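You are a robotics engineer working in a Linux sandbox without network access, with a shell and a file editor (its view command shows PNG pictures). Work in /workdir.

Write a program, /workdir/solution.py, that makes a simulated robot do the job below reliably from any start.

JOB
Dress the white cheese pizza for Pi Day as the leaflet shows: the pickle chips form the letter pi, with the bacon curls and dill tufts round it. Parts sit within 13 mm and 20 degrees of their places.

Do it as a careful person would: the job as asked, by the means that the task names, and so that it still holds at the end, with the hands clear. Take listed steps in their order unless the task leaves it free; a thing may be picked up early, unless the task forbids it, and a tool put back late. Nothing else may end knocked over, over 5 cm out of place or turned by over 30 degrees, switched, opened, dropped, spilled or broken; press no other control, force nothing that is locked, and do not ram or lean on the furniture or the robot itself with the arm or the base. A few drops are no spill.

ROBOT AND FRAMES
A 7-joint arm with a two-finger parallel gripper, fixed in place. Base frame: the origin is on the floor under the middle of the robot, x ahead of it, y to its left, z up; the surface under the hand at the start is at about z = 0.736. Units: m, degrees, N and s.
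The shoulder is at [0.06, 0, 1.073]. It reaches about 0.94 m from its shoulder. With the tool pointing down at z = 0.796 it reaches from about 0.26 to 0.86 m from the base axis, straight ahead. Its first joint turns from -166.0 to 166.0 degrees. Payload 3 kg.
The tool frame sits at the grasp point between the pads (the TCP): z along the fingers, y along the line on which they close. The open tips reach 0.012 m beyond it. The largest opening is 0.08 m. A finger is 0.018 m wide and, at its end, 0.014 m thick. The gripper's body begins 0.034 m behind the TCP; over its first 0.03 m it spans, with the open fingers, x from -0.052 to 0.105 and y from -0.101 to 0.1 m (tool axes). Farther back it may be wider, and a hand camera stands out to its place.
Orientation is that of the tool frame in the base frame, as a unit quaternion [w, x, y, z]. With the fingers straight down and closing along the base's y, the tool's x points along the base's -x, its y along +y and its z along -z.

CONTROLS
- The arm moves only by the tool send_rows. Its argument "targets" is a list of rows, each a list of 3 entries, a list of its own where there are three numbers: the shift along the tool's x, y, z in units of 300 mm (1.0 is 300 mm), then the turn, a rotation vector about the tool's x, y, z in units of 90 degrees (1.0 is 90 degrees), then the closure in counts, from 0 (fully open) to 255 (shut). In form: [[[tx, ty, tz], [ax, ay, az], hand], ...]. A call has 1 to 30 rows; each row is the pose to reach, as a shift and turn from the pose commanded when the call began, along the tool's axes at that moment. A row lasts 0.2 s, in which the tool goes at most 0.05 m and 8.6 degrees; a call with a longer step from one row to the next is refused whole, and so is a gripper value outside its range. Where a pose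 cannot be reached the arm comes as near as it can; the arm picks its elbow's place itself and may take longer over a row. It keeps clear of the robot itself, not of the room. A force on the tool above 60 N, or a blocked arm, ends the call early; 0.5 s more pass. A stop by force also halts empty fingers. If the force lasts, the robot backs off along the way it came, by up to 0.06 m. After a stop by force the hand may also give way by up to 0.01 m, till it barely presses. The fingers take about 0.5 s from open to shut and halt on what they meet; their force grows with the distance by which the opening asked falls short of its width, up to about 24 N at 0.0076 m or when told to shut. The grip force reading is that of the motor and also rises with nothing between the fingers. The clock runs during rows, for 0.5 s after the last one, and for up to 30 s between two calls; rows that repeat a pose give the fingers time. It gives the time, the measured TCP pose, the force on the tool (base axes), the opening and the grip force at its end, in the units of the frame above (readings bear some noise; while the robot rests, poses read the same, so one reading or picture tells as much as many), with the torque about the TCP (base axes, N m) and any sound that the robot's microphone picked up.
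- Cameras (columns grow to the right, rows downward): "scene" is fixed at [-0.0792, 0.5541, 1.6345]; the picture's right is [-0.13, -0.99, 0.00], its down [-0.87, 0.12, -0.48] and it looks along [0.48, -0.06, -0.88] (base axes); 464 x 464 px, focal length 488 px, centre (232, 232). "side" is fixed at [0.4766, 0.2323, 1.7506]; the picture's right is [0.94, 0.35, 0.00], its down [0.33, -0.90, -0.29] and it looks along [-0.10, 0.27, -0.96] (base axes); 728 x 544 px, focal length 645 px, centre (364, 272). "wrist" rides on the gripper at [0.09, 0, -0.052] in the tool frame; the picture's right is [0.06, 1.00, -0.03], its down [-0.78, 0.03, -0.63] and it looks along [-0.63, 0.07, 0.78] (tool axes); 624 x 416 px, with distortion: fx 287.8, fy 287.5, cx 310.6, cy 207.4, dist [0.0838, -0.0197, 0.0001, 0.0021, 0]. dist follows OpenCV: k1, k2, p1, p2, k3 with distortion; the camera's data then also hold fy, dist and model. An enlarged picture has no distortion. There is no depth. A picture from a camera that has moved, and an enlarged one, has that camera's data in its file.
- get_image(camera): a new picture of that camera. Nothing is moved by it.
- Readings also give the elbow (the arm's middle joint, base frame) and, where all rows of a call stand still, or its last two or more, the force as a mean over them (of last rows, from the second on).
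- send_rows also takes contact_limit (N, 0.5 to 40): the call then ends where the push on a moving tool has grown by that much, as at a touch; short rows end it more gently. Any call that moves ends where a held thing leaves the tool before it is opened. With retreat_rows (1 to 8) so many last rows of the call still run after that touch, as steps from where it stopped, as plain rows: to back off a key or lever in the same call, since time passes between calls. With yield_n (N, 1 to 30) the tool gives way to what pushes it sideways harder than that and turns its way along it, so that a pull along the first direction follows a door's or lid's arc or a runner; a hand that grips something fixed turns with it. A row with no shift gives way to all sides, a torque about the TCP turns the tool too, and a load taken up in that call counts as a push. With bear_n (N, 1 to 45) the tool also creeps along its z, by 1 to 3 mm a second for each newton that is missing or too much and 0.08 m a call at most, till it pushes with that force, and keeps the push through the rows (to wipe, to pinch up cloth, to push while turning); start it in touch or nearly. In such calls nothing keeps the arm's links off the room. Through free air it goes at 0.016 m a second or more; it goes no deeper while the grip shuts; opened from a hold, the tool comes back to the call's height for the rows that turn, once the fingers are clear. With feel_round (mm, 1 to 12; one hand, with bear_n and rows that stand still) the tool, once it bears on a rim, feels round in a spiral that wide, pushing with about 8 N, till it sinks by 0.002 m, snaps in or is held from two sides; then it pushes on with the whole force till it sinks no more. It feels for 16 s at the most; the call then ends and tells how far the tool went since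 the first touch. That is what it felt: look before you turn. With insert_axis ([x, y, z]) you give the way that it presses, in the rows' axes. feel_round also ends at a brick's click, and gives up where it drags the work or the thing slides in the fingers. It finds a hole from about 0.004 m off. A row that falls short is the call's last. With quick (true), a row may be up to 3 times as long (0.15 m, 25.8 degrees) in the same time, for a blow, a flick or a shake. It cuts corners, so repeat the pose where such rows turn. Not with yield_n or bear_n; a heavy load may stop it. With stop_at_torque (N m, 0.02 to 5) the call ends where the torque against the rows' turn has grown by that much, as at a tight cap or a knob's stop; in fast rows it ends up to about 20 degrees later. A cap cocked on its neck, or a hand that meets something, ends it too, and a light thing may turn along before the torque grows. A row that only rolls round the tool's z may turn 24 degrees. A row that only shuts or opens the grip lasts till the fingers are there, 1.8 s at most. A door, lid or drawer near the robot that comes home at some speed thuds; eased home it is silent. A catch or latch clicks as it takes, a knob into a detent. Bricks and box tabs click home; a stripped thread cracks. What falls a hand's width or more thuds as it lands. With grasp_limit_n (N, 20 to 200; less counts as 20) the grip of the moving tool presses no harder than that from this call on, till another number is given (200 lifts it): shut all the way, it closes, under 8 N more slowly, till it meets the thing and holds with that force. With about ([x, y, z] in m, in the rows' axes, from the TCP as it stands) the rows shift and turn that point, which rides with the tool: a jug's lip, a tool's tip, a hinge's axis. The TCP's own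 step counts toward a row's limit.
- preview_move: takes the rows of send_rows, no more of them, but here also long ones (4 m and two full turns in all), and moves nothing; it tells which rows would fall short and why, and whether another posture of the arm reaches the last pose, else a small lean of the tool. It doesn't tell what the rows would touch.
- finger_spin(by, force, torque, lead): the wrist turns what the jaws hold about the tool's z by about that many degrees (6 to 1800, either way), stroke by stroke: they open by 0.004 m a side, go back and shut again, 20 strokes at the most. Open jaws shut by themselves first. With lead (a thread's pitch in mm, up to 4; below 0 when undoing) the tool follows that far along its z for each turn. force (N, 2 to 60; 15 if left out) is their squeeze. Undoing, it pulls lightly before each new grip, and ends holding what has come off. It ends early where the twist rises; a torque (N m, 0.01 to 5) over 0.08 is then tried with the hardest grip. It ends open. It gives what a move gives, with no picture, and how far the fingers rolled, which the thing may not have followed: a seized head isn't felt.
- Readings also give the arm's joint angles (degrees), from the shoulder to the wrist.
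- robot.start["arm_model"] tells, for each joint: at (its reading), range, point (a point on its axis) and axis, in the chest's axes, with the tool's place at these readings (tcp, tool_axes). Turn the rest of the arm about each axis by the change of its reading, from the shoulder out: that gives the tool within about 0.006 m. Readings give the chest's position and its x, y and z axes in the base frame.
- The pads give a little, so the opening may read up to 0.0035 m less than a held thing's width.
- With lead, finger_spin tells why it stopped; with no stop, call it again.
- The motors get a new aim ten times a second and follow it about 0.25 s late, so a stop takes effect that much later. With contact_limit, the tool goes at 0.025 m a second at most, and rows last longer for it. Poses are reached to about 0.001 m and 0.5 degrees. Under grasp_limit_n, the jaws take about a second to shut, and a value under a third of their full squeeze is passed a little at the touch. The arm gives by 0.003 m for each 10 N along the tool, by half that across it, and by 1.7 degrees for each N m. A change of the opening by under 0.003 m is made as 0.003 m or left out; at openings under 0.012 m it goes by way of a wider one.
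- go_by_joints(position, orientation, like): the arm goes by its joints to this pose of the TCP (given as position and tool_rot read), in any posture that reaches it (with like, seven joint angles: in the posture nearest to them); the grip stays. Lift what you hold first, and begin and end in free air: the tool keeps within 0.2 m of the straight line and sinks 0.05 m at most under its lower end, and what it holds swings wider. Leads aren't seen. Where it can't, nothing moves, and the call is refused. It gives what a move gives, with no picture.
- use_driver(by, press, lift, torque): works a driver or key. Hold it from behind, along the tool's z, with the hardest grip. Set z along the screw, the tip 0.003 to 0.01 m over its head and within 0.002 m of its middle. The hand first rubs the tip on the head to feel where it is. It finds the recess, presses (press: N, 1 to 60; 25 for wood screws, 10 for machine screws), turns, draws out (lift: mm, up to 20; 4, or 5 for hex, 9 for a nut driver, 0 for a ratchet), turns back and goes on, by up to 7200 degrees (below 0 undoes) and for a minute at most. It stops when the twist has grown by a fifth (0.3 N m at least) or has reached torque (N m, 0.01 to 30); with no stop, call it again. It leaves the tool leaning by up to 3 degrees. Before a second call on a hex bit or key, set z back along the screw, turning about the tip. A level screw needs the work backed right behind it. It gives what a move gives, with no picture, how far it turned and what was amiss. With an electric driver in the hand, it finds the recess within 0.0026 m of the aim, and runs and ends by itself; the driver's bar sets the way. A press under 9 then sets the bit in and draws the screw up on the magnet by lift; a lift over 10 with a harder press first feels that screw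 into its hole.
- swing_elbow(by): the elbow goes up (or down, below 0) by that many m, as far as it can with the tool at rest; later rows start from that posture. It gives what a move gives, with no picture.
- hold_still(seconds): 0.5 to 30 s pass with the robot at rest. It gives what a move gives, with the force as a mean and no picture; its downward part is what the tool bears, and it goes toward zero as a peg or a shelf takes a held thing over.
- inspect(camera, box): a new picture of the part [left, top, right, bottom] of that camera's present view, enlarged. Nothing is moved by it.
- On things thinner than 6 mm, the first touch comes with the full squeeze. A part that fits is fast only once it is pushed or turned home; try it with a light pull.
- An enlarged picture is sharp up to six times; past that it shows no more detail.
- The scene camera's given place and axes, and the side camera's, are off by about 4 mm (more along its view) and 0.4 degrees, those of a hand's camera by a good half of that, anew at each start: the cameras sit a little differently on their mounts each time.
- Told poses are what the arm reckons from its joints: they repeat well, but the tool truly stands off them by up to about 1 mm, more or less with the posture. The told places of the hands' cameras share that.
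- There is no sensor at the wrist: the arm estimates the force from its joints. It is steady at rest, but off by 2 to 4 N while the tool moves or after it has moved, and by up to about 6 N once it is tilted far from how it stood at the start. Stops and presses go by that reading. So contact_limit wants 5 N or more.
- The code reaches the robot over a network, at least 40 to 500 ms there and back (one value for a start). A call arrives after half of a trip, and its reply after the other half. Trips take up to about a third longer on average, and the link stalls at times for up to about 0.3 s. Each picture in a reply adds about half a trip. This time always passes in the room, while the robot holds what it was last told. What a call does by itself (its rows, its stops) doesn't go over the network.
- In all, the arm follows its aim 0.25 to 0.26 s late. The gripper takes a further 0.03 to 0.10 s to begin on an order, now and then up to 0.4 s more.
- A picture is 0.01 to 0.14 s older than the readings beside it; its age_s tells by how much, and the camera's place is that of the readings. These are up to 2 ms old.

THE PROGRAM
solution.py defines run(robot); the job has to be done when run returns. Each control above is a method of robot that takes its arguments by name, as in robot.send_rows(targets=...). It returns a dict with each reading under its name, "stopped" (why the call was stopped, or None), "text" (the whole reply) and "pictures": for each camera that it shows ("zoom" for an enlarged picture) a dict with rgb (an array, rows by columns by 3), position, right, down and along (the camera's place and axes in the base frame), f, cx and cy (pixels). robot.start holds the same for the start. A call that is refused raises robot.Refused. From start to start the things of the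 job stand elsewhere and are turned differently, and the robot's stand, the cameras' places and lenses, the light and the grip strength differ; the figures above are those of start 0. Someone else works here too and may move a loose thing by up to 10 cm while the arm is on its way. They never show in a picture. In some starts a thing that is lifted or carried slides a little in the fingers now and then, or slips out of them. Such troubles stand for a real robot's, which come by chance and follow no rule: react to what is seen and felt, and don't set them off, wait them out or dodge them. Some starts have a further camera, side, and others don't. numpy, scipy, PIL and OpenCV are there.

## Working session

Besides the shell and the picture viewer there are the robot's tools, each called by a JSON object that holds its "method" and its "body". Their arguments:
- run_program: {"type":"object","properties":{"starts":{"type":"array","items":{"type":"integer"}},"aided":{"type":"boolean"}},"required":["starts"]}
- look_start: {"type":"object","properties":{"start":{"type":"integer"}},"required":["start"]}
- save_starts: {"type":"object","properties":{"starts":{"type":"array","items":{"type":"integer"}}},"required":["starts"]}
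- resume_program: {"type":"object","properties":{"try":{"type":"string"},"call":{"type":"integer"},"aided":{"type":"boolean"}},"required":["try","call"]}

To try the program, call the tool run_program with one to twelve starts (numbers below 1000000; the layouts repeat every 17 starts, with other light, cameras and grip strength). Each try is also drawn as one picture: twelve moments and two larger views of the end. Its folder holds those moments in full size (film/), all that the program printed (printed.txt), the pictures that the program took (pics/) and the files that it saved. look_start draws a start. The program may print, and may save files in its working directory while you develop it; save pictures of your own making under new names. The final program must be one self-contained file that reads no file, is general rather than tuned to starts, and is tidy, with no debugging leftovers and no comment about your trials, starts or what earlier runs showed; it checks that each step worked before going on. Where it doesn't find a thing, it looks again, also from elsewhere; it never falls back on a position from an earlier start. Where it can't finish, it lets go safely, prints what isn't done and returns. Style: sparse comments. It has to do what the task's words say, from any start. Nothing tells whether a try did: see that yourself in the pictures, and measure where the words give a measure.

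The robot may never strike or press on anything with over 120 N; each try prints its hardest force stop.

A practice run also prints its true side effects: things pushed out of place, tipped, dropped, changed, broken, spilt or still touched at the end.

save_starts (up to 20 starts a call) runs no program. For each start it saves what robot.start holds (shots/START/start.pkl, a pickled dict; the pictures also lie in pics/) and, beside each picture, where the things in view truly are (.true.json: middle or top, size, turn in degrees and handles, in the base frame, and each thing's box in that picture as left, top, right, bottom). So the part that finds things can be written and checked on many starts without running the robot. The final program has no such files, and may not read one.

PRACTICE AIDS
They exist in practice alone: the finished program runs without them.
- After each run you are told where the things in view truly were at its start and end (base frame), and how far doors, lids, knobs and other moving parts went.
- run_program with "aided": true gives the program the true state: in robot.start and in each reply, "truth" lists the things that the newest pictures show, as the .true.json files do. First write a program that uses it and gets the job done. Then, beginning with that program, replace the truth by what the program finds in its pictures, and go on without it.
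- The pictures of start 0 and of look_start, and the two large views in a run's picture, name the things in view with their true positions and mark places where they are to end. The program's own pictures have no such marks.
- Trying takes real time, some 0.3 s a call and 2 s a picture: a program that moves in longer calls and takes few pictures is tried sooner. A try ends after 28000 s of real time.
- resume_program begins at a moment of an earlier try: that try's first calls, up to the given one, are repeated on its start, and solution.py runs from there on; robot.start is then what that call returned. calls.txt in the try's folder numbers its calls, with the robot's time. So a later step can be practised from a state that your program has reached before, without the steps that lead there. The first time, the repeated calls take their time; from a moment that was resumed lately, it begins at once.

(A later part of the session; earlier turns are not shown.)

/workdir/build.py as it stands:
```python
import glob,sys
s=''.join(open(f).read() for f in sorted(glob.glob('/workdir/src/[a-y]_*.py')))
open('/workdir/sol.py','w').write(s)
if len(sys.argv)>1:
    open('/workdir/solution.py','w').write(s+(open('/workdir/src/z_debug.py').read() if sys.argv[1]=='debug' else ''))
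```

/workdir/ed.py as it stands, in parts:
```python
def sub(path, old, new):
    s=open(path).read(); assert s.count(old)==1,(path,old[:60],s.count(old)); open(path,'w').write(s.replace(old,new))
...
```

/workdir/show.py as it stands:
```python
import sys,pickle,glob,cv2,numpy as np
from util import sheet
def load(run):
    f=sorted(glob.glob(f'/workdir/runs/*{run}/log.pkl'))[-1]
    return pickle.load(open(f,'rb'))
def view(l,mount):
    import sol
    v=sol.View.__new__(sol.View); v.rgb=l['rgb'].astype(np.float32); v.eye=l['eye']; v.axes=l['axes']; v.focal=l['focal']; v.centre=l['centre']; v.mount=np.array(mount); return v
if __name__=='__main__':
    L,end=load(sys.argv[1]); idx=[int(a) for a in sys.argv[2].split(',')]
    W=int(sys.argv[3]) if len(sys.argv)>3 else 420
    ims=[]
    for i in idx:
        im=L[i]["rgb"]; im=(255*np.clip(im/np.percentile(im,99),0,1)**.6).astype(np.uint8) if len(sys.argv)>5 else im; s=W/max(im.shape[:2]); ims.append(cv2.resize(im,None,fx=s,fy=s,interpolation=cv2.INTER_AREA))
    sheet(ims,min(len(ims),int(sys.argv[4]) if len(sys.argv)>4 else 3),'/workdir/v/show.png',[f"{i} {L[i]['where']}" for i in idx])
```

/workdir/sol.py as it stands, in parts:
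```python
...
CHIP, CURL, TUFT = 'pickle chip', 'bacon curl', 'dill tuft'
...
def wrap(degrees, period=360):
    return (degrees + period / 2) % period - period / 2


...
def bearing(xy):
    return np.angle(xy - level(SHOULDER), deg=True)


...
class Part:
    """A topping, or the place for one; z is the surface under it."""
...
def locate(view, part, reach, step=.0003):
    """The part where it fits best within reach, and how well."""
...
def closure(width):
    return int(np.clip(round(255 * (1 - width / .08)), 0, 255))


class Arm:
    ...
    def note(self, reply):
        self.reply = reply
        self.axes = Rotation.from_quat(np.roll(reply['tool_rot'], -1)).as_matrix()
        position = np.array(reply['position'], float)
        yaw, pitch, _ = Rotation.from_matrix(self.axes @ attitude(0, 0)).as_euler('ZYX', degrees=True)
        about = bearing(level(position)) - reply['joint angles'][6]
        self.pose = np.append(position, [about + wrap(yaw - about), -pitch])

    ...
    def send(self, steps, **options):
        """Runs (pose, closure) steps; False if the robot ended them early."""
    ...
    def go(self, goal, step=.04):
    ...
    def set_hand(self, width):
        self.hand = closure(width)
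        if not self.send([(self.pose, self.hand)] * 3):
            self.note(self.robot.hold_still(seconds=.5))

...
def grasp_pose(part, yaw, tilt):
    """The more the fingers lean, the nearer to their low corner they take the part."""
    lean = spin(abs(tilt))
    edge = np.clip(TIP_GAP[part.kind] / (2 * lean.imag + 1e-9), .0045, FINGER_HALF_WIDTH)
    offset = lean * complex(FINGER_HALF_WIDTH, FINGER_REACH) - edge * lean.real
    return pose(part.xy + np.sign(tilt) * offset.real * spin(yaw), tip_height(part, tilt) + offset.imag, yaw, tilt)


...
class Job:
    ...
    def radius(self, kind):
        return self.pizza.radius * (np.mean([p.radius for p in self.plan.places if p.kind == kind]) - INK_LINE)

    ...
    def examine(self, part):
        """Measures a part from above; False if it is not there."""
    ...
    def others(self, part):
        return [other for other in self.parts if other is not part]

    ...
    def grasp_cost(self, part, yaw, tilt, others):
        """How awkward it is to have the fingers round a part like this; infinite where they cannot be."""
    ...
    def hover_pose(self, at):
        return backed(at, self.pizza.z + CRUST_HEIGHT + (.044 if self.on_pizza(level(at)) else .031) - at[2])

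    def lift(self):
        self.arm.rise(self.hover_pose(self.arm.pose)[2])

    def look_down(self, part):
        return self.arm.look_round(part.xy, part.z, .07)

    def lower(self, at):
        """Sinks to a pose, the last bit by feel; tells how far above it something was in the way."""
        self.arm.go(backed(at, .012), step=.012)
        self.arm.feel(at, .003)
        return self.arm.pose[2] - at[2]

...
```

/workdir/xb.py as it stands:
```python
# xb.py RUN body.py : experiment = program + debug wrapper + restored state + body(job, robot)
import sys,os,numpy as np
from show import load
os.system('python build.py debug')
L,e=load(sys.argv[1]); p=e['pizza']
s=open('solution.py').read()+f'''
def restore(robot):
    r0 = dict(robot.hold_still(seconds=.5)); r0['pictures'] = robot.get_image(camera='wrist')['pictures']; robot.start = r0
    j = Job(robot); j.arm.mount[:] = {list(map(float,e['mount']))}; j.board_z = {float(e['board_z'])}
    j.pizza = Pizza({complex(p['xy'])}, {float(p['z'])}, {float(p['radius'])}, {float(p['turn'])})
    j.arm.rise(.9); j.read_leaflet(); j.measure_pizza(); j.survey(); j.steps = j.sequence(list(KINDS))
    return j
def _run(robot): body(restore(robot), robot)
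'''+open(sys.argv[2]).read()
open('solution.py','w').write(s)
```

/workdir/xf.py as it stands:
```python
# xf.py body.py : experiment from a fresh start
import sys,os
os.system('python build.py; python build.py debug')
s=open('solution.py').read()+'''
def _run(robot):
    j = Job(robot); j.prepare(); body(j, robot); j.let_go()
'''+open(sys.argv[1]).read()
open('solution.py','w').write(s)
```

```bash
cd /workdir && for r in 034 035 036 037 038 039; do for d in runs/${r}_*; do echo "== $d"; grep "^X" $d/trace.txt | cut -c1-330; done; done
```

```text
== runs/034_start40
X chip 0 1.83:-1.9/1.2 1.81:-.2/1.2 1.79:-1.5/1.5 1.77:-1.6/2.7 1.75:-1.4/2.6 1.72:-1.6/1.4 1.70:-.3/.0 2.1s
X chip 45 2.00:.4/.1 1.98:.7/.0 1.96:1.1/.1 1.94:1.4/.0 1.92:1.7/.1 1.90:-.9/1.1 1.88:-1.1/7.2 2.0s
X chip 90 1.83:1.2/.1 1.81:1.5/.1 1.79:1.7/.1 1.77:-1.0/.0 1.75:.4/.1 1.72:.7/.0 1.70:1.0/.0 2.0s
X chip 135 2.00:-.5/.0 1.98:.9/.1 1.96:1.3/.1 1.94:-.0/1.2 1.92:1.3/.1 1.90:-.1/1.1 1.88:-.9/8.5 1.9s
X curl 15 2.10:.9/.1 2.07:1.2/.2 2.05:-.2/.0 2.02:1.0/.1 1.99:1.3/.0 1.97:1.6/.0 1.94:-.1/5.3 2.0s
X curl 60 2.13:.9/.0 2.10:1.2/.0 2.07:1.5/.0 2.05:.3/1.0 2.02:-.0/2.8 1.99:-.7/1.2 1.9s
X curl 105 2.10:-1.0/.1 2.07:.3/.0 2.05:-.4/.0 2.02:1.0/.1 1.99:1.3/.0 1.97:1.6/.1 1.94:-.1/5.9 2.0s
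X curl 150 2.13:-.4/.0 2.10:.9/.0 2.07:1.2/.1 2.05:1.5/.0 2.02:-.3/5.1 2.0s
X tuft 47 1.70:.0/.1 1.68:.3/.0 1.66:-.3/.0 1.63:1.0/.0 1.61:1.3/.0 1.58:1.6/.1 1.56:-1.0/.1 2.0s
X tuft 47 1.70:-1.0/.1 1.68:1.1/.0 1.66:1.5/.0 1.63:-1.1/.0 1.61:1.3/.1 1.58:1.6/.1 1.56:-1.2/.0 2.0s
X tuft 40 1.70:1.2/.1 1.68:1.5/.1 1.66:-1.0/.0 1.63:1.1/.0 1.61:1.4/.1 1.58:1.7/.0 1.56:-.8/.1 2.0s
X tuft 55 1.70:1.7/.1 1.68:-.9/.1 1.66:.3/.0 1.63:.6/.1 1.61:.9/.1 1.58:1.2/.1 1.56:1.5/.1 2.1s
== runs/035_start40
X chip 0 123.0 2.01:1.1/.1 1.98:.3/.0 1.96:.7/.1 1.94:1.0/.0 1.92:1.3/.0 1.90:-1.4/2.9 1.88:-1.1/4.4 V11
X chip 45 75.0 1.98:1.2/.1 1.96:-.4/.1 1.94:1.0/.1 1.92:.7/.0 1.90:1.0/.0 1.88:1.3/.1 1.85:-1.0/7.5 V16
X chip 90 123.0 2.03:-.4/.1 2.01:.7/.1 1.98:1.0/.1 1.96:.6/.1 1.94:.9/.1 1.92:1.2/.1 1.90:-1.6/3.7 V18
X chip 135 75.0 2.03:-.3/.1 2.01:1.1/.1 1.98:1.4/.0 1.96:.7/.0 1.94:1.0/.0 1.92:1.3/.0 1.90:-1.2/6.5 V20
X curl 15 350.0 2.13:.6/.1 2.10:.9/.1 2.07:1.2/.0 2.05:.5/.0 2.02:.9/.0 1.99:1.2/.0 1.97:-.9/9.5 V23
X curl 60 220.0 2.13:1.1/.1 2.10:.5/.2 2.07:.8/.1 2.05:1.1/.0 2.02:-.0/3.0 1.99:1.3/.1 1.97:-.4/9.6 V26
X curl 105 350.0 2.10:1.0/.0 2.07:1.3/.0 2.05:1.0/.1 2.02:1.4/.0 1.99:-.0/.9 1.97:1.5/.1 1.94:-.6/9.7 V28
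X curl 150 220.0 2.13:1.3/.1 2.10:.5/.0 2.07:.8/.1 2.05:1.1/.0 2.02:-.8/9.2 V30
X tuft 47 160.0 1.92:.9/.1 1.90:1.2/.0 1.87:-.5/.0 1.85:.8/.0 1.82:1.5/.0 1.80:-.7/1.0 V33
X tuft 47 112.0 1.92:.7/.0 1.90:1.0/.0 1.87:1.3/.0 1.85:-.4/.1 1.82:-.7/8.1 V36
X tuft 40 166.0 1.92:.9/.0 1.90:1.2/.2 1.87:-.5/.0 1.85:-1.1/7.5 V39
X tuft 55 124.0 1.90:1.4/.0 1.87:-.4/.1 1.85:1.0/.0 1.82:1.4/.1 1.80:-.4/.1 1.78:.9/.1 1.75:-.8/12.2 V42
== runs/036_start40
== runs/037_start40
X chip 0 123.0 1.88:.2/1.1 1.86:-.5/.7 1.83:.0/.3 1.81:.5/.7 1.79:-.0/1.5 1.77:-1.6/1.8 1.75:.3/2.8 V11
X chip 45 75.0 1.99:-.2/.0 1.96:.2/.0 1.94:-.1/1.2 1.92:.2/.2 1.90:.5/.0 1.88:-.1/1.4 1.86:-1.0/8.9 V16
X chip 90 123.0 1.88:-.3/1.0 1.86:.4/.9 1.83:-.3/1.0 1.81:.1/1.1 1.79:-.2/1.9 1.77:.5/1.1 1.75:.3/4.0 V18
X chip 135 75.0 1.99:-.2/.0 1.96:.2/.0 1.94:.5/.2 1.92:-.0/1.2 1.90:-.2/.8 1.88:.1/1.1 1.86:-.8/8.9 V20
X curl 15 348.0 2.10:.0/.1 2.07:.3/.2 2.05:-.2/.0 2.02:.2/.0 1.99:.5/.0 1.97:-.1/1.9 1.94:-.6/1.7 V23
X curl 60 219.0 2.13:-.3/.2 2.10:.0/.1 2.07:.3/.0 2.05:-.1/1.8 2.02:.3/1.4 1.99:.3/3.0 1.97:.3/5.1 V26
X curl 105 348.0 2.10:-.3/.1 2.07:.0/.0 2.05:.3/.0 2.02:-.2/.2 1.99:.1/.5 1.97:-.1/2.8 1.94:-.6/11.1 V28
X curl 150 219.0 2.13:.1/.0 2.10:.4/.0 2.07:-.2/1.0 2.05:.3/.4 2.02:-.0/2.9 1.99:-.7/9.9 V30
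X tuft 47 160.0 1.85:-.2/.0 1.82:.2/.1 1.80:.5/.2 1.78:-.2/.7 1.75:.1/.2 1.73:.4/.1 1.70:.8/7.2 V33
X tuft 47 112.0 1.92:-.3/.0 1.90:.0/.1 1.87:.3/.0 1.85:-.2/.0 1.82:.2/.1 1.80:.5/.1 1.78:.3/3.6 V36
X tuft 40 170.0 1.75:-.1/.0 1.73:.2/.2 1.70:.0/3.0 1.68:-.2/.0 1.66:.2/.0 1.63:.5/.0 1.61:-.3/.0 V39
X tuft 55 125.0 1.92:.2/.2 1.90:-.3/.1 1.87:.0/.0 1.85:.3/.1 1.82:-.3/.1 1.80:-.0/.1 1.78:-1.1/56.2 V42
== runs/038_start33
X ready at call 18
X 12 22.9 23.0/0 23.1/0 23.1/0 23.1/0 23.1/0 23.1/0
X 12 22.3 22.6/2 21.6/8 20.8/36>33 22.2/1 22.4/0 22.4/0
X 12 22.0 22.6/0 22.6/0 22.6/0 22.6/0 22.6/0 22.6/0
X 12 21.6 22.0/3 21.2/9 21.9/3 21.2/9 21.9/3 19.8/34
X 12 21.3 21.0/9 21.7/3 21.0/9 21.7/3 21.0/9 21.7/3
X 12 21.0 21.6/4 21.6/4 21.5/4 21.5/4 19.4/36L 19.2/37
X 12 20.4 21.2/4 21.2/4 21.2/4 21.2/5 21.2/4 21.2/4
X 12 19.5 20.8/7 21.0/6 20.7/7 21.0/6 20.7/8 21.0/6
X 30 22.9 23.0/0 23.0/0 23.0/0 23.0/0 23.0/0 23.0/0
X 30 22.3 22.0/0 22.0/0 22.0/0 22.0/0 22.0/0 22.0/0
X 30 22.0 22.0/0 22.0/0 22.0/0 22.0/0 22.0/0 22.0/0
X 30 21.6 22.0/0 22.0/0 22.0/0 22.0/0 22.0/0 22.0/0
X 30 21.3 21.5/2 21.7/1 21.8/0 20.7/8 21.8/0 20.7/9
X 30 21.0 21.5/3 20.6/8 21.5/4 20.6/9 21.3/4 20.6/10
X 30 20.4 21.3/4 21.2/4 21.2/4 21.2/4 21.2/5 21.2/4
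X 30 19.5 20.8/7 21.0/6 20.7/8 21.0/6 20.7/8 21.0/6
== runs/039_start40
X curl 1.7 d0:2.0/18>18 T1 4mm+1|d12:1.7/16>16 T0 2mm+0|d24:1.8/18>18 T1 4mm-1|d36:1.8/18>18 T0 0mm+0|d48:1.8/12>13 T0 3mm+1|d60:2.2/18>18 T1 1mm-1|d72:2.0/12>12 T0 3mm-1|d84:1.8/17>17 T0 1mm+1|d96:1.8/17>16 T0 2mm-9|d108:1.8/14>14 T0 3mm+1|d120:2.0/18>18 T0 0mm+0|d132:2.0/13>12 T0 2mm-1|d144:1.8/17>17 T0 1mm+0|d156:1.8/18>18 T0
X chip 1.86 d0:0.0/0>1 T0 1mm+0|d90:-0.3/1>2 T1 1mm+0|d0:-0.3/0>1 T2 3mm+0|d90:0.0/1>2 T0 2mm+0|d20:-0.1/0>0 T26 3mm+9|d70:0.0/2>2 T1 1mm+2|d110:0.2/1>1 T1 3mm+0|d160:-2.2/2>0 T0 15mm-4|d45:-0.1/1>0 T0 0mm+1|d135:0.0/1>1 T0 2mm-2
X chip 1.76 d0:-1.6/2>2 T9 2mm+0|d90:-0.5/3>3 T1 0mm+0|d0:-1.6/2>2 T9 2mm-1|d90:0.5/2>2 T0 2mm-1|d20:-1.6/2>2 T50 3mm+5|d70:-0.4/5>5 T26 2mm+1|d110:0.5/5>5 T3 2mm-1|d160:-1.6/2>2 T51 6mm-6|d45:-0.0/61>61 T3 1mm+2|d135:0.5/4>4 T2 2mm-2
X chip 1.6 d0:0.6/4>4 T3 2mm+0|d90:-0.1/3>2 T1 1mm+0|d0:0.6/5>4 T4 2mm-1|d90:-0.1/3>2 T0 1mm+2|d20:0.4/4>4 T6 1mm-1|d70:0.1/3>4 T3 2mm-4|d110:-1.8/5>4 T1 2mm+19|d160:-1.3/7>7 T11 2mm-3|d45:2.5/25>25 T7 2mm+3|d135:2.5/24>24 T2 1mm-4
X tuft 1.62 d47:1.5/14>13 3mm+2|d47:1.5/12>12 2mm+0|d41:1.7/13>13 1mm+4|d53:1.5/12>12 5mm-1|d53:1.5/13>14 3mm+0|d41:1.7/19>19 2mm+6
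X tuft 1.5 d47:2.8/25>26 2mm+2|d47:2.6/25>25 1mm+0|d41:3.0/25>25 2mm+2|d53:2.8/25>26 3mm+0|d53:3.0/26>26 2mm-3|d41:3.0/26>26 2mm+5
X shut pickle chip 0.0 48.7
X shut dill tuft 0.0223 63.9
```

```bash
cd /workdir && grep -l grasp_limit runs/*/solution.py *.py; grep -h grasp_limit runs/*/solution.py | sort | uniq -c | cut -c1-250
```

```text
runs/025_start33/solution.py
runs/026_start33/solution.py
runs/027_start33/solution.py
runs/028_start33/solution.py
runs/029_start33/solution.py
runs/030_start33/solution.py
runs/031_start33/solution.py
runs/032_start19/solution.py
runs/032_start33/solution.py
runs/033_start34/solution.py
runs/033_start35/solution.py
runs/033_start37/solution.py
runs/033_start38/solution.py
runs/033_start39/solution.py
runs/033_start40/solution.py
runs/034_start40/solution.py
runs/035_start40/solution.py
runs/036_start40/solution.py
x_grip.py
x_grip2.py
      4                 arm.hand = closure(-w / 1000); arm.send([(arm.pose, arm.hand)] * 4, grasp_limit_n=20)
      1                 arm.hand = h = closure(w / 1000); arm.send([(arm.pose, h - k) for k in (26, 26, 13, 13, 0, 0, 0)], grasp_limit_n=20)
      1             arm.hand += 39; arm.send([(arm.pose, arm.hand)] * 3, grasp_limit_n=20)
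      1             arm.hand = closure(w / 1000); arm.send([(arm.pose, arm.hand)] * 3, grasp_limit_n=20)
      2             arm.send([(arm.pose, h) for h in seq], grasp_limit_n=20)
     10             self.note(self.robot.send_rows(targets=rows, grasp_limit_n=20, **options))
      1     arm.hand += 39; arm.send([(arm.pose, arm.hand - k) for k in (26, 26, 13, 13, 0, 0, 0)], grasp_limit_n=20)
      1     for name, k, dz in (('plain', {}, 0), ('moving', {}, .01), ('limit', dict(grasp_limit_n=20), 0), ('lifted', dict(grasp_limit_n=200), 0)):
```

```bash
cd /workdir && cat > solution.py <<'E'
def run(robot):
    def rows(hs, **k):
        r = robot.send_rows(targets=[[[0, 0, 0], [0, 0, 0], int(h)] for h in hs], **k); return r
    def s(r): return f"{r['width']*1e3:.1f}/{r['grip_force']:.0f}" + 'L' * bool(r['stopped'])
    print(s(robot.start))
    out=[]
    for k in range(12):
        r = rows([194] * 3); o = s(r)
        for _ in range(2): o += '>' + s(robot.hold_still(seconds=.5))
        out.append(o)
        rows([159] * 3)
    print(*out)
E
```

```text
(no output)
```

{"method": "resume_program", "body": {"try": "049_start67", "call": 275}}

```text
start 67: the program ran to its end; ended at 459 s after 48 calls; force stops 0; side effects: pi bacon broken; the hand isn't clear of pi bacon; picture: runs/050_start67/film.png
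truly, at the start (base frame, m): pickle chip middle [0.238, 0.563, 0.745], turned -24.0 degrees; pickle chip middle [0.189, 0.588, 0.745], turned -72.0 degrees; pickle chip middle [0.144, 0.614, 0.745], turned 168.0 degrees; pickle chip middle [0.101, 0.641, 0.745], turned -126.0 degrees; pickle chip middle [0.264, 0.61, 0.745], turned 113.0 degrees; pickle chip middle [0.219, 0.634, 0.745], turned -32.0 degrees; pickle chip middle [0.172, 0.66, 0.745], turned -10.0 degrees; pickle chip middle [0.126, 0.69, 0.745], turned 173.0 degrees; pickle chip middle [0.292, 0.656, 0.745], turned -128.0 degrees; pickle chip middle [0.247, 0.682, 0.745], turned 157.0 degrees; pickle chip middle [0.198, 0.706, 0.745], turned -29.0 degrees; pickle chip middle [0.152, 0.734, 0.745], turned -93.0 degrees; pickle chip middle [0.318, 0.701, 0.745], turned -156.0 degrees; bacon curl middle [0.622, 0.307, 0.748], turned 3.0 degrees; bacon curl middle [0.659, 0.348, 0.748], turned -53.0 degrees; bacon curl middle [0.731, 0.418, 0.748], turned 8.0 degrees
truly, at the end (base frame, m): pickle chip middle [0.42, 0.539, 0.766], turned -6.0 degrees; pickle chip middle [0.445, 0.565, 0.766], turned -5.0 degrees; pickle chip middle [0.554, 0.44, 0.766], turned 170.0 degrees; pickle chip middle [0.527, 0.454, 0.766], turned 173.0 degrees; pickle chip middle [0.473, 0.557, 0.766], turned 174.0 degrees; pickle chip middle [0.537, 0.551, 0.766], turned -7.0 degrees; pickle chip middle [0.57, 0.546, 0.766], turned -6.0 degrees; pickle chip middle [0.506, 0.554, 0.766], turned 175.0 degrees; pickle chip middle [0.467, 0.495, 0.766], turned 174.0 degrees; pickle chip middle [0.457, 0.464, 0.766], turned 175.0 degrees; pickle chip middle [0.531, 0.518, 0.766], turned -6.0 degrees; pickle chip middle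 [0.526, 0.486, 0.766], turned 174.0 degrees; pickle chip middle [0.472, 0.525, 0.766], turned 175.0 degrees; bacon curl middle [0.579, 0.477, 0.769], turned -11.0 degrees; bacon curl middle [0.425, 0.482, 0.769], turned -5.0 degrees; bacon curl middle [0.732, 0.418, 0.748], turned 8.0 degrees
30.4/0
19.0/0L>19.2/0>19.2/0 19.2/0>19.2/0>19.2/0 19.2/0>19.2/0>19.2/0 19.2/0>19.2/0>19.2/0 19.2/0>19.2/0>19.2/0 19.2/0>19.2/0>19.2/0 19.2/0>19.2/0>19.2/0 19.2/0>19.2/0>19.2/0 19.2/0>19.2/0>19.2/0 19.2/0>19.2/0>19.2/0 19.2/0>19.2/0>19.2/0 19.2/0>19.2/0>19.2/0
```

```bash
cd /workdir && cat runs/049_start69/trace.txt | cut -c1-200; python - <<'E'
from show import load
L,e=load('049_start69')
print([(i,l['where']) for i,l in enumerate(L)])
E
```

```text
    #1 find_pizza w79.9/80.0 f0.0 F[1. 0. 0.] q[ 49 -35   1 133   1  73  -1]  
  find_pizza  -> <pizza 0.4700,0.5300 z0.7650 R0.1400 t0.0>
  measure_pizza  -> V4 <pizza 0.4580,0.5094 z0.7650 R0.1468 t263.0>
  survey  -> None parts [13, 3, 3] unknown 19 boards 2 mount [0. 0. 0. 0. 0. 0.]
  survey  -> None parts [13, 3, 3] unknown 19 boards 2 mount [0. 0. 0. 0. 0. 0.]
    #29 stand_back w79.9/80.0 f0.0 F[ 1.  2. -1.] q[ 52   0  25 131  -1  34   1]  
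  survey  -> None parts [13, 3, 3] unknown 19 boards 2 mount [0. 0. 0. 0. 0. 0.]
    #45 stand_back w79.9/80.0 f0.1 F[ 0. -0. -0.] q[ 52   0  25 131   0  34   0]  
> let_go  @89s
    #57 stand_back w79.9/80.0 f0.1 F[-1. -1. -0.] q[ 47  -8   5 140   1  36  -1]  
  let_go  -> None
real 81s cpu 8s
[(0, 'find_pizza'), (1, 'read_leaflet'), (2, 'read_leaflet'), (3, 'measure_pizza'), (4, 'measure_pizza'), (5, 'survey'), (6, 'survey'), (7, 'survey'), (8, 'calibrate'), (9, 'calibrate'), (10, 'calibrate'), (11, 'calibrate'), (12, 'calibrate'), (13, 'survey'), (14, 'survey'), (15, 'survey'), (16, 'calibrate'), (17, 'calibrate'), (18, 'calibrate'), (19, 'calibrate'), (20, 'calibrate'), (21, 'survey'), (22, 'survey'), (23, 'survey'), (24, 'calibrate'), (25, 'calibrate'), (26, 'calibrate'), (27, 'calibrate'), (28, 'calibrate')]
```

```bash
cd /workdir && cat > solution.py <<'E'
def run(robot):
    def rows(hs, **k):
        r = robot.send_rows(targets=[[[0, 0, 0], [0, 0, 0], int(h)] for h in hs], **k); return r
    def s(r): return f"{r['width']*1e3:.1f}/{r['grip_force']:.0f}" + 'L' * bool(r['stopped'])
    for h in range(183, 197):
        out=[]
        for k in range(4):
            r = rows([h] * 3); o = s(r)
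            r2 = robot.hold_still(seconds=.5)
            if abs(r2['grip_force']-r['grip_force'])>1.5: o += '>' + s(r2)
            out.append(o)
            rows([159] * 3)
        print(f'{80*(1-h/255):.1f}', *out)
E
sed -n 40,110p src/c_parts.py
```

```text
    size = round(.025 / step)
    kernel = np.zeros((2 * size + 1,) * 2, np.complex64)
    np.add.at(kernel, tuple(np.rint([outline.imag, outline.real]).astype(int) + size), normals.conj() / 360)
    return spots, fftconvolve(slope, kernel, 'same').real


def radiance(view, part, spots, step):
    """How well edges radiate from each spot, as a tuft's needles do."""
    rays = grid(part.radius, step) / part.radius
    kernel = -np.sign(rays).conj() ** 2 * (abs(abs(rays) - .72) < .32)
    return fftconvolve(edges(view.sample(point(spots, part.middle[2])), 1, 8), kernel / abs(kernel).sum(), 'same').real


def locate(view, part, reach, step=.0003):
    """The part where it fits best within reach, and how well."""
    spots, fit = likeness(view, part, reach, step)
    fit[abs(spots - part.xy) > reach] = -np.inf
    if part.kind == TUFT:
        # Its soft outline says little about its middle, and fits mere stains half well.
        return replace(part, xy=spots.flat[np.argmax(fit + 2 * radiance(view, part, spots, step))]), max(fit.max(), 0) ** 2
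    return replace(part, xy=spots.flat[fit.argmax()]), fit.max()


def fit_mount(views, parts, reach, slack):
    """Sets the camera's offset on its bracket, and the parts' places, so that all views agree."""
    mount = views[0].mount
    sightings = {}
    for part in parts:
        found = [(view, *locate(view, part, reach)) for view in views]
        pixels = [(view, view.project(seen.middle)) for view, seen, fit in found if fit > SURE]
        if len(pixels) > 2:
            sightings[part] = pixels
    if len(sightings) < len(parts) / 2:
        return False

    def misses(values):
        mount[:] = values[:6]
        result = [values / np.repeat([.004, .005, slack], [3, 3, 1])]
        for part, pixels in sightings.items():
            spots = np.array([view.hit(pixel, part.middle[2] + values[6]) for view, pixel in pixels])
            weights = np.array([1000 / (view.eye[2] - part.z + .1) for view, _ in pixels])
            part.xy = np.average(spots, weights=weights ** 2)
            result.append(((spots - part.xy) * weights).view(float))
        return np.concatenate(result)

    values = least_squares(misses, np.append(mount, 0), loss='soft_l1', x_scale=.003).x
    agreed = np.median(abs(misses(values))) < 5
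    for part in parts:
        part.z += values[6]
    return agreed


def ridge_evidence(colours):
    """Strength of a chip's ridges for each degree of turn; colours(spots) takes spots in radii."""
    spots = grid(1, .04)
    inside = abs(spots) < .85
    across = np.multiply.outer(spin(-np.arange(180)), spots[inside]).real
    green = np.log(colours(spots)[..., 1] + 4)
    evidence = np.zeros(180)
    for frequency in (RIDGES_PER_RADIUS, 2 * RIDGES_PER_RADIUS):
        detail = np.nan_to_num(green - blur(green, 7.5 / frequency)) * (1 - (abs(spots) / .85) ** 4)
        power = abs(np.exp(2j * np.pi * frequency * across) @ detail[inside]) ** 2
        evidence += power / (np.median(power) + 1e-9)
    return evidence


def coil_evidence(colours):
    """For each degree, how well a curl's spiral ends there."""
    spots = grid(.9, .02)
    red = np.log(colours(grid(1.2, .02))[..., 0] + 4)
    detail = np.nan_to_num(smooth(red, 1) - smooth(red, 6))
```

{"method": "resume_program", "body": {"try": "049_start67", "call": 275}}

```text
start 67: the program ran to its end; ended at 626 s after 168 calls; force stops 0; side effects: pi bacon broken; the hand isn't clear of pi bacon; picture: runs/051_start67/film.png
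truly, at the start (base frame, m): pickle chip middle [0.238, 0.563, 0.745], turned -24.0 degrees; pickle chip middle [0.189, 0.588, 0.745], turned -72.0 degrees; pickle chip middle [0.144, 0.614, 0.745], turned 168.0 degrees; pickle chip middle [0.101, 0.641, 0.745], turned -126.0 degrees; pickle chip middle [0.264, 0.61, 0.745], turned 113.0 degrees; pickle chip middle [0.219, 0.634, 0.745], turned -32.0 degrees; pickle chip middle [0.172, 0.66, 0.745], turned -10.0 degrees; pickle chip middle [0.126, 0.69, 0.745], turned 173.0 degrees; pickle chip middle [0.292, 0.656, 0.745], turned -128.0 degrees; pickle chip middle [0.247, 0.682, 0.745], turned 157.0 degrees; pickle chip middle [0.198, 0.706, 0.745], turned -29.0 degrees; pickle chip middle [0.152, 0.734, 0.745], turned -93.0 degrees; pickle chip middle [0.318, 0.701, 0.745], turned -156.0 degrees; bacon curl middle [0.622, 0.307, 0.748], turned 3.0 degrees; bacon curl middle [0.659, 0.348, 0.748], turned -53.0 degrees; bacon curl middle [0.731, 0.418, 0.748], turned 8.0 degrees
truly, at the end (base frame, m): pickle chip middle [0.42, 0.539, 0.766], turned -6.0 degrees; pickle chip middle [0.445, 0.565, 0.766], turned -5.0 degrees; pickle chip middle [0.554, 0.44, 0.766], turned 170.0 degrees; pickle chip middle [0.527, 0.454, 0.766], turned 173.0 degrees; pickle chip middle [0.473, 0.557, 0.766], turned 174.0 degrees; pickle chip middle [0.537, 0.551, 0.766], turned -7.0 degrees; pickle chip middle [0.57, 0.546, 0.766], turned -6.0 degrees; pickle chip middle [0.506, 0.554, 0.766], turned 175.0 degrees; pickle chip middle [0.467, 0.495, 0.766], turned 174.0 degrees; pickle chip middle [0.457, 0.464, 0.766], turned 175.0 degrees; pickle chip middle [0.531, 0.518, 0.766], turned -6.0 degrees; pickle chip middle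 [0.526, 0.486, 0.766], turned 174.0 degrees; pickle chip middle [0.472, 0.525, 0.766], turned 175.0 degrees; bacon curl middle [0.579, 0.477, 0.769], turned -11.0 degrees; bacon curl middle [0.425, 0.482, 0.769], turned -5.0 degrees; bacon curl middle [0.732, 0.418, 0.748], turned 8.0 degrees
22.6 22.9/2 22.9/1 21.6/10 22.9/2
22.3 22.4/4L 22.1/0 22.1/0 22.1/0
22.0 22.1/0 22.1/0 22.1/0 22.1/0
21.6 22.1/0 22.1/0 22.1/0 22.1/0
21.3 21.1/0 21.1/0 21.1/0 21.1/0
21.0 21.1/0 21.1/0 21.1/0 21.1/0
20.7 21.1/0 21.1/0 21.1/0 21.1/0
20.4 20.0/0 20.0/0 20.0/0 20.0/0
20.1 20.0/0 20.0/0 20.0/0 20.0/0
19.8 20.0/0 20.0/0 20.0/0 20.0/0
19.5 19.5/3 19.5/2 19.8/1 19.8/1
19.1 19.2/3 18.7/0 18.7/0 18.7/0
18.8 18.7/0 18.7/0 18.7/0 18.7/0
18.5 18.7/0 18.7/0 18.7/0 18.7/0
```

```bash
cd /workdir && cat > solution.py <<'E'
def run(robot):
    def rows(hs, **k):
        r = robot.send_rows(targets=[[[0, 0, 0], [0, 0, 0], int(h)] for h in hs], **k); return r
    def s(r): return f"{r['width']*1e3:.1f}/{r['grip_force']:.0f}" + 'L' * bool(r['stopped'])
    for h0 in range(150, 172, 2):
        out=[]
        for k in range(3):
            t=rows([h0-15, h0, h0], grasp_limit_n=20)['clock']
            r = rows([255] * 1, grasp_limit_n=20); o = s(r)+f"({r['clock']-t:.1f})"
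            r2 = robot.hold_still(seconds=.5)
            if abs(r2['grip_force']-r['grip_force'])>1.5: o += '>' + s(r2)
            out.append(o)
        print(f'{80*(1-h0/255):.1f}', *out)
    rows([159] * 3)
E
```

```text
(no output)
```

{"method": "resume_program", "body": {"try": "049_start67", "call": 275}}

```text
start 67: the program ran to its end; ended at 539 s after 100 calls; force stops 0; side effects: the hand isn't clear of pi bacon; picture: runs/052_start67/film.png
truly, at the start (base frame, m): pickle chip middle [0.238, 0.563, 0.745], turned -24.0 degrees; pickle chip middle [0.189, 0.588, 0.745], turned -72.0 degrees; pickle chip middle [0.144, 0.614, 0.745], turned 168.0 degrees; pickle chip middle [0.101, 0.641, 0.745], turned -126.0 degrees; pickle chip middle [0.264, 0.61, 0.745], turned 113.0 degrees; pickle chip middle [0.219, 0.634, 0.745], turned -32.0 degrees; pickle chip middle [0.172, 0.66, 0.745], turned -10.0 degrees; pickle chip middle [0.126, 0.69, 0.745], turned 173.0 degrees; pickle chip middle [0.292, 0.656, 0.745], turned -128.0 degrees; pickle chip middle [0.247, 0.682, 0.745], turned 157.0 degrees; pickle chip middle [0.198, 0.706, 0.745], turned -29.0 degrees; pickle chip middle [0.152, 0.734, 0.745], turned -93.0 degrees; pickle chip middle [0.318, 0.701, 0.745], turned -156.0 degrees; bacon curl middle [0.622, 0.307, 0.748], turned 3.0 degrees; bacon curl middle [0.659, 0.348, 0.748], turned -53.0 degrees; bacon curl middle [0.731, 0.418, 0.748], turned 8.0 degrees
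truly, at the end (base frame, m): pickle chip middle [0.42, 0.539, 0.766], turned -6.0 degrees; pickle chip middle [0.445, 0.565, 0.766], turned -5.0 degrees; pickle chip middle [0.554, 0.44, 0.766], turned 170.0 degrees; pickle chip middle [0.527, 0.454, 0.766], turned 173.0 degrees; pickle chip middle [0.473, 0.557, 0.766], turned 174.0 degrees; pickle chip middle [0.537, 0.551, 0.766], turned -7.0 degrees; pickle chip middle [0.57, 0.546, 0.766], turned -6.0 degrees; pickle chip middle [0.506, 0.554, 0.766], turned 175.0 degrees; pickle chip middle [0.467, 0.495, 0.766], turned 174.0 degrees; pickle chip middle [0.457, 0.464, 0.766], turned 175.0 degrees; pickle chip middle [0.531, 0.518, 0.766], turned -6.0 degrees; pickle chip middle [0.526, 0.486, 0.766], turned 174.0 degrees; pickle chip middle [0.472, 0.525, 0.766], turned 175.0 degrees; bacon curl middle [0.579, 0.477, 0.769], turned -11.0 degrees; bacon curl middle [0.425, 0.482, 0.769], turned -5.0 degrees; bacon curl middle [0.732, 0.418, 0.748], turned 9.0 degrees
32.9 21.1/17(1.6) 21.1/15(1.6) 21.1/14(2.2)
32.3 21.3/14(1.3) 21.1/17(1.4) 21.1/16(1.6)
31.7 21.3/13(1.6) 21.3/13(1.7) 21.3/12(1.6)
31.1 20.8/17(1.4) 21.3/13(1.4) 21.3/13(1.6)
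30.4 21.1/15(1.8) 21.1/15(1.4) 21.1/15(1.6)
29.8 20.8/17(1.3) 21.1/16(1.6) 20.8/17(1.4)
29.2 20.8/17(1.4) 21.1/15(1.2) 20.8/17(1.3)
28.5 21.3/14(1.4) 21.3/12(1.4) 21.3/14(1.4)
27.9 21.1/15(1.2) 21.1/15(1.2) 21.3/13(1.4)
27.3 21.1/14(1.0) 21.1/16(1.6) 21.1/15(1.2)
26.7 20.8/16(1.2) 20.8/18(1.2) 20.8/18(1.2)
```

```bash
cd /workdir && tail -12 runs/036_start40/trace.txt | cut -c1-400; tail -14 runs/036_start40/solution.py; for r in 025 026 027 028 029 030 031; do echo == $r; grep -h "closure(-w\|for w in\|for .* in (" runs/${r}_*/solution.py | tail -3 | cut -c1-160; head -c 700 runs/${r}_*/printed.txt; done
```

```text
plain 4:.1>1.3>.1 6:.1>-1.2>.1 10:.1>.1>.1 11:.1>.4>.1 12:.1>-.1>.1 13:.1>.2>.1 15:.1>-.1>.1 17:.1>.5>.1 20:.1>.3>.1 22:.1>-.0>.1 24:.1>-.4>.1 27:.1>-.5>.1 32:.1>.1>.1
moving 4:.1>1.3>.1 6:.1>-1.2>.1 10:.1>.1>.1 11:.1>.4>.1 12:.1>-.1>.1 13:.1>.2>.1 15:.1>-.1>.1 17:.1>.5>.1 20:.1>.3>.1 22:.1>-.0>.1 24:.1>-.4>.1 27:.1>-.5>.1 32:.1>.1>.1
limit 4:1.1>-.8>1.1 6:1.1>-.2>1.1 10:1.1>1.1>1.1 11:1.1>-.3>.3 12:1.3>-1.0>.3 13:1.3>-.7>.3 15:1.3>-.0>.4 17:1.4>.6>.4 20:1.4>-.2>-.4 22:1.6>-.3>-.3 24:1.8>.3>-.3 27:1.8>1.2>-.3 32:.1>1.1>.1
lifted 4:.1>1.3>.1 6:.1>-1.2>.1 10:.1>.1>.1 11:.1>.4>.1 12:.1>-.3>.1 13:.1>.0>.1 15:.1>-.3>.1 17:.1>.3>.1 20:.1>.2>.1 22:.1>-.2>.1 24:.1>.4>.1 27:.1>.3>.1 32:.1>.1>.1
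def run(robot):
    F = open('trace.txt', 'w')
    def rows(hs, dz=0, **k):
        r = robot.send_rows(targets=[[[0, 0, dz], [0, 0, 0], int(h)] for h in hs], **k)
        return f"{r['width']*1e3-80*(1-hs[-1]/255):.1f}".replace('0.', '.')
    for name, k, dz in (('plain', {}, 0), ('moving', {}, .01), ('limit', dict(grasp_limit_n=20), 0), ('lifted', dict(grasp_limit_n=200), 0)):
        out = []
        for n in (4, 6, 10, 11, 12, 13, 15, 17, 20, 22, 24, 27, 32):
            rows([60] * 3, dz, **k)
            a = rows([150] * 3, -dz, **k)
            out.append(f"{n}:{a}>{rows([150 + n] * 3, dz, **k)}>{rows([150] * 3, -dz, **k)}")
        print(name, *out, file=F, flush=True)
== 025
    for home in (.6569+.2778j, .7139+.3183j):
                arm.hand = closure(-w / 1000); arm.send([(arm.pose, arm.hand)] * 4, grasp_limit_n=20)
TRIALS=[(w,1.5,d) for d in (50,140,60,130,40,150) for w in (22,21,20,-20)]
== 026
    for home in (.6569+.2778j, .7139+.3183j):
                arm.hand = closure(-w / 1000); arm.send([(arm.pose, arm.hand)] * 4, grasp_limit_n=20)
CRUST=(235,180); TRIALS=[(21,g,d) for d in (55,45,65,135,145,38,72,125,152,30,118,160,22,110) for g in (1.5,.5,2.7)]
== 027
    for home in (.6569+.2778j, .7139+.3183j):
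                arm.hand = closure(-w / 1000); arm.send([(arm.pose, arm.hand)] * 4, grasp_limit_n=20)
CRUST=(); STYLES=[('stairs',[158,168,178,188,188,188]),('jump',[188]*3),('two',[168,168,168,188,188,188]),('slowstairs',[162,162,175,175,188,188,188])]; TRIALS=
== 028
                arm.hand = h = closure(w / 1000); arm.send([(arm.pose, h - k) for k in (26, 26, 13, 13, 0, 0, 0)], grasp_limit_n=20)
                arm.hand = closure(-w / 1000); arm.send([(arm.pose, arm.hand)] * 4, grasp_limit_n=20)
CRUST=(); STYLES=[]; TRIALS=[(w,g,d) for g,ws in ((5,(21,-21)),(6,(21,-21)),(4,(20,-20)),(5,(21.7,-21.7)),(7.3,(21,)),(8.5,(21,))) for d in (48,42,54,60) for w 
== 029
    arm.hand -= 26; arm.send([(arm.pose, arm.hand + k) for k in (13, 13, 0, 0, 0)])
    for home in (.6569+.2778j, .7139+.3183j):
TRIALS=[(20.8,5.5,d+s,t) for s in (0,180) for t in (-18,-28,-38) for d in (40,50,62)]+[(21,5.5,d,0) for d in (135,128,142)]+[(21,5.5,d+s,t) for s in (180,0) for
== 030
    v = arm.look(arm.pose[:3] + np.array([[0, y, z] for y in (-.024, .024) for z in (-.012, .024)]) @ arm.axes.T)
    for kind, home, r, trials in ((CHIP, .238+.563j, .0137, CH), (CURL, .622+.308j, .0112, CU)):
CH=[(w,g,d) for g in (1.5,.4) for w in (25.1,24.2,23.2) for d in (0,35,70,105,140)]; CU=[(w,g,d) for w,g in ((21.3,1.5),(20.7,4)) for d in range(0,180,23)]
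== 031
    v = arm.look(arm.pose[:3] + np.array([[0, y, z] for y in (-.024, .024) for z in (-.012, .024)]) @ arm.axes.T)
    for kind, home, r, trials in ((CHIP, .238+.563j, .0137, CH), (CURL, .622+.308j, .0112, CU)):
CH=[(w,g,d) for g,w in ((3,25.7),(3,24.5),(4.3,25.7),(4.3,24.5),(1.5,26),(3,20),(1.5,20)) for d in (0,35,70,105,140,165)]; CU=[]
```

```bash
cd /workdir && cat ed.py && cat > x7.py <<'E'
def body(j, robot):
    a = j.arm
    def s(): return f"{a.reply['width']*1e3:.1f}/{a.reply['grip_force']:.0f}"
    tuft = min((p for p in j.parts if p.kind == TUFT), key=lambda p: abs(p.xy))
    chip = min((p for p in j.parts if p.kind == CHIP), key=lambda p: abs(p.xy - (.42 + .539j)))
    for part in (tuft, chip):
        j.examine(part)
        yaws = [y for y in part.turn + 45 + (180 if part is tuft else 90) * np.arange(-6, 6)]
        yaw = min(yaws, key=lambda y: j.grasp_cost(part, y, 0, j.others(part)))
        a.hand = closure(2 * part.radius + .007)
        a.go(j.hover_pose(grasp_pose(part, yaw, 0)))
        part.xy = locate(j.look_down(part), part, .012)[0].xy
        j.lower(grasp_pose(part, yaw, 0))
        for limit, n in ((20, 8), (200, 3)):
            out = []
            for k in range(n):
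                a.send([(a.pose, a.hand)], grasp_limit_n=limit)
                a.set_hand(0); o = s(); a.note(robot.hold_still(seconds=1)); out.append(o + '>' + s())
                a.set_hand(2 * part.radius + .007)
            print(part.kind, limit, *out)
        j.lift()
        j.examine(part); print(part.turn)
E
python xb.py 049_start67 x7.py
```

```text
def sub(path, old, new):
    s=open(path).read(); assert s.count(old)==1,(path,old[:60],s.count(old)); open(path,'w').write(s.replace(old,new))
def between(path, a, b, new):
    s=open(path).read(); i=s.index(a); j=s.index(b,i) if b else len(s); open(path,'w').write(s[:i]+new+s[j:])
CORE,LEAF,PARTS,PLAN,PIZZA,A,G,Z=['/workdir/src/'+n+'.py' for n in 'a_core b_leaf c_parts d_plan e_pizza f_arm g_job z_debug'.split()]
```

{"method": "resume_program", "body": {"try": "049_start67", "call": 271}}

```text
start 67: the program crashed; ended at 421 s after 25 calls; force stops 0; side effects: none; picture: runs/053_start67/film.png
truly, at the start (base frame, m): pickle chip middle [0.238, 0.563, 0.745], turned -24.0 degrees; pickle chip middle [0.189, 0.588, 0.745], turned -72.0 degrees; pickle chip middle [0.144, 0.614, 0.745], turned 168.0 degrees; pickle chip middle [0.101, 0.641, 0.745], turned -126.0 degrees; pickle chip middle [0.264, 0.61, 0.745], turned 113.0 degrees; pickle chip middle [0.219, 0.634, 0.745], turned -32.0 degrees; pickle chip middle [0.172, 0.66, 0.745], turned -10.0 degrees; pickle chip middle [0.126, 0.69, 0.745], turned 173.0 degrees; pickle chip middle [0.292, 0.656, 0.745], turned -128.0 degrees; pickle chip middle [0.247, 0.682, 0.745], turned 157.0 degrees; pickle chip middle [0.198, 0.706, 0.745], turned -29.0 degrees; pickle chip middle [0.152, 0.734, 0.745], turned -93.0 degrees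; pickle chip middle [0.318, 0.701, 0.745], turned -156.0 degrees; bacon curl middle [0.622, 0.307, 0.748], turned 3.0 degrees; bacon curl middle [0.659, 0.348, 0.748], turned -53.0 degrees; bacon curl middle [0.731, 0.418, 0.748], turned 8.0 degrees
truly, at the end (base frame, m): pickle chip middle [0.42, 0.539, 0.766], turned -6.0 degrees; pickle chip middle [0.445, 0.565, 0.766], turned -5.0 degrees; pickle chip middle [0.554, 0.44, 0.766], turned 170.0 degrees; pickle chip middle [0.527, 0.454, 0.766], turned 173.0 degrees; pickle chip middle [0.473, 0.557, 0.766], turned 174.0 degrees; pickle chip middle [0.537, 0.551, 0.766], turned -7.0 degrees; pickle chip middle [0.57, 0.546, 0.766], turned -6.0 degrees; pickle chip middle [0.506, 0.554, 0.766], turned 175.0 degrees; pickle chip middle [0.467, 0.495, 0.766], turned 174.0 degrees; pickle chip middle [0.457, 0.464, 0.766], turned 175.0 degrees; pickle chip middle [0.531, 0.518, 0.766], turned -6.0 degrees; pickle chip middle [0.526, 0.486, 0.766], turned 174.0 degrees; pickle chip middle [0.472, 0.525, 0.766], turned 175.0 degrees; bacon curl middle [0.579, 0.477, 0.769], turned -11.0 degrees; bacon curl middle [0.425, 0.482, 0.769], turned -5.0 degrees; bacon curl middle [0.731, 0.418, 0.748], turned 8.0 degrees
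Traceback (most recent call last):
  File "solution.py", line 1480, in run
    try: _run(_Robot(robot))
         ~~~~^^^^^^^^^^^^^^^
  File "solution.py", line 1494, in _run
    def _run(robot): body(restore(robot), robot)
                     ~~~~^^^^^^^^^^^^^^^^^^^^^^^
  File "solution.py", line 1499, in body
    chip = min((p for p in j.parts if p.kind == CHIP), key=lambda p: abs(p.xy - (.42 + .539j)))
ValueError: min() iterable argument is empty
```

```bash
cd /workdir && python - <<'E'
from ed import *
sub('x7.py',"    chip = min((p for p in j.parts if p.kind == CHIP), key=lambda p: abs(p.xy - (.42 + .539j)))","    chip, other = [Part(CHIP, xy, j.pizza.z, j.radius(CHIP)) for xy in (.457 + .464j, .467 + .495j)]; j.parts += [chip, other]")
E
python xb.py 049_start67 x7.py
```

```text
(no output)
```

{"method": "resume_program", "body": {"try": "049_start67", "call": 271}}

```text
start 67: the program crashed; ended at 509 s after 89 calls; force stops 0; side effects: none; picture: runs/054_start67/film.png
truly, at the start (base frame, m): pickle chip middle [0.238, 0.563, 0.745], turned -24.0 degrees; pickle chip middle [0.189, 0.588, 0.745], turned -72.0 degrees; pickle chip middle [0.144, 0.614, 0.745], turned 168.0 degrees; pickle chip middle [0.101, 0.641, 0.745], turned -126.0 degrees; pickle chip middle [0.264, 0.61, 0.745], turned 113.0 degrees; pickle chip middle [0.219, 0.634, 0.745], turned -32.0 degrees; pickle chip middle [0.172, 0.66, 0.745], turned -10.0 degrees; pickle chip middle [0.126, 0.69, 0.745], turned 173.0 degrees; pickle chip middle [0.292, 0.656, 0.745], turned -128.0 degrees; pickle chip middle [0.247, 0.682, 0.745], turned 157.0 degrees; pickle chip middle [0.198, 0.706, 0.745], turned -29.0 degrees; pickle chip middle [0.152, 0.734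, 0.745], turned -93.0 degrees; pickle chip middle [0.318, 0.701, 0.745], turned -156.0 degrees; bacon curl middle [0.622, 0.307, 0.748], turned 3.0 degrees; bacon curl middle [0.659, 0.348, 0.748], turned -53.0 degrees; bacon curl middle [0.731, 0.418, 0.748], turned 8.0 degrees
truly, at the end (base frame, m): pickle chip middle [0.42, 0.539, 0.766], turned -6.0 degrees; pickle chip middle [0.445, 0.565, 0.766], turned -5.0 degrees; pickle chip middle [0.554, 0.44, 0.766], turned 170.0 degrees; pickle chip middle [0.527, 0.454, 0.766], turned 173.0 degrees; pickle chip middle [0.473, 0.557, 0.766], turned 174.0 degrees; pickle chip middle [0.537, 0.551, 0.766], turned -7.0 degrees; pickle chip middle [0.57, 0.546, 0.766], turned -6.0 degrees; pickle chip middle [0.506, 0.554, 0.766], turned 175.0 degrees; pickle chip middle [0.467, 0.495, 0.766], turned 174.0 degrees; pickle chip middle [0.457, 0.464, 0.766], turned 175.0 degrees; pickle chip middle [0.531, 0.518, 0.766], turned -6.0 degrees; pickle chip middle [0.526, 0.486, 0.766], turned 174.0 degrees; pickle chip middle [0.472, 0.525, 0.766], turned 175.0 degrees; bacon curl middle [0.579, 0.477, 0.769], turned -11.0 degrees; bacon curl middle [0.425, 0.482, 0.769], turned -5.0 degrees; bacon curl middle [0.731, 0.418, 0.748], turned 8.0 degrees
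dill tuft 20 22.1/10>21.6/13 21.6/14>21.6/14 21.3/19>21.1/18 21.6/20>21.6/21 21.6/14>21.6/14 21.3/20>21.3/19 21.6/15>21.6/15 21.8/15>21.8/15
dill tuft 200 19.2/68>19.2/68 8.3/68>8.1/68 13.0/68>13.0/68
192.0
Traceback (most recent call last):
  File "solution.py", line 1480, in run
    try: _run(_Robot(robot))
         ~~~~^^^^^^^^^^^^^^^
  File "solution.py", line 1494, in _run
    def _run(robot): body(restore(robot), robot)
                     ~~~~^^^^^^^^^^^^^^^^^^^^^^^
  File "solution.py", line 1505, in body
    a.go(j.hover_pose(grasp_pose(part, yaw, 0)))
    ~~~~^^^^^^^^^^^^^^^^^^^^^^^^^^^^^^^^^^^^^^^^
  File "solution.py", line 682, in go
    raise Trouble('the arm did not get where it had to')
<run_path>.Trouble: the arm did not get where it had to
```

```bash
cd /workdir; tail -12 runs/054_start67/trace.txt | cut -c1-260
```

```text
    locate[examine] V18 fit 0.79 off 5.1-1.5j
    n0.74@192
  examine  -> True
> examine  <chip 0.4570,0.4640 z0.7616 tNone> @490s
    locate[examine] V21 fit 0.92 off -0.6+0.0j
  examine  -> True
    #85 go w34.3/34.5 f0.0 F[ 1.  2. -1.] q[114  78 -79 106  88  73 119] ODD ['out of reach, approached as far as the arm can: row 26 (row 26: joint 7 at its end (1 is at the shoulder); short by 0.001 m and 3.0 degrees)']
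    #86 go w34.3/34.5 f0.1 F[ 1.  2. -1.] q[115  80 -80 106  89  74 119] ODD ['out of reach, approached as far as the arm can: row 1 (row 1: joint 7 at its end (1 is at the shoulder); short by 0.002 m and 8.0 degrees)']
    #87 go w34.3/34.5 f0.2 F[ 1.  2. -1.] q[115  80 -80 106  89  74 119] ODD ['out of reach, approached as far as the arm can: row 1 (row 1: joint 7 at its end (1 is at the shoulder); short by 0.002 m and 8.0 degrees)']
    #88 go w34.3/34.5 f0.1 F[ 1.  2. -1.] q[115  80 -80 106  89  74 119] ODD ['out of reach, approached as far as the arm can: row 1 (row 1: joint 7 at its end (1 is at the shoulder); short by 0.002 m and 8.0 degrees)']
    #89 go w34.3/34.5 f0.0 F[ 1.  2. -1.] q[115  80 -80 106  89  74 119] ODD ['out of reach, approached as far as the arm can: row 1 (row 1: joint 7 at its end (1 is at the shoulder); short by 0.002 m and 8.0 degrees)']
real 140s cpu 8s
```

```bash
cd /workdir && grep -n "carry\|set_hand" runs/049_start67/trace.txt | head -4 | cut -c1-150; cat > x7.py <<'E'
def body(j, robot):
    a = j.arm
    def s(): return f"{a.reply['width']*1e3:.1f}/{a.reply['grip_force']:.0f}"
    chips = sorted((p for p in j.parts if p.kind == CHIP), key=lambda p: abs(p.xy))
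    for part, (d, limit, n) in zip(chips, ((45, 20, 4), (135, 20, 4), (0, 20, 2), (90, 20, 2), (45, 200, 2))):
        yaw = bearing(part.xy) + 45 + wrap(part.turn + d - bearing(part.xy) - 45, 180)
        a.hand = closure(2 * part.radius + .007)
        a.go(j.hover_pose(grasp_pose(part, yaw, 0)))
        part.xy = locate(j.look_down(part), part, .012)[0].xy
        j.lower(grasp_pose(part, yaw, 0))
        out = []
        for k in range(n):
            a.send([(a.pose, a.hand)], grasp_limit_n=limit)
            a.set_hand(0); o = s(); a.note(robot.hold_still(seconds=1)); out.append(o + '>' + s())
            a.set_hand(2 * part.radius + .007)
        print(part.kind, d, limit, *out)
        j.lift()
E
python xf.py x7.py
```

```text
11:> carry  <chip 0.2379,0.5623 z0.7408 t155> <chip 0.4188,0.5398 z0.7616 t353> c0.8 y154>172 tilt0 drop0 @64s
14:    #45 set_hand w24.7/24.8 f2.0 F[0. 1. 2.] q[ 43  43  28 114 -36  32 -58]  
19:    #52 set_hand w31.7/31.4 f0.1 F[3. 2. 0.] q[ 28  48  31 101 -36  41 -95]  
20:    locate[carry] V23 fit 0.70 off 0.0+0.0j
```

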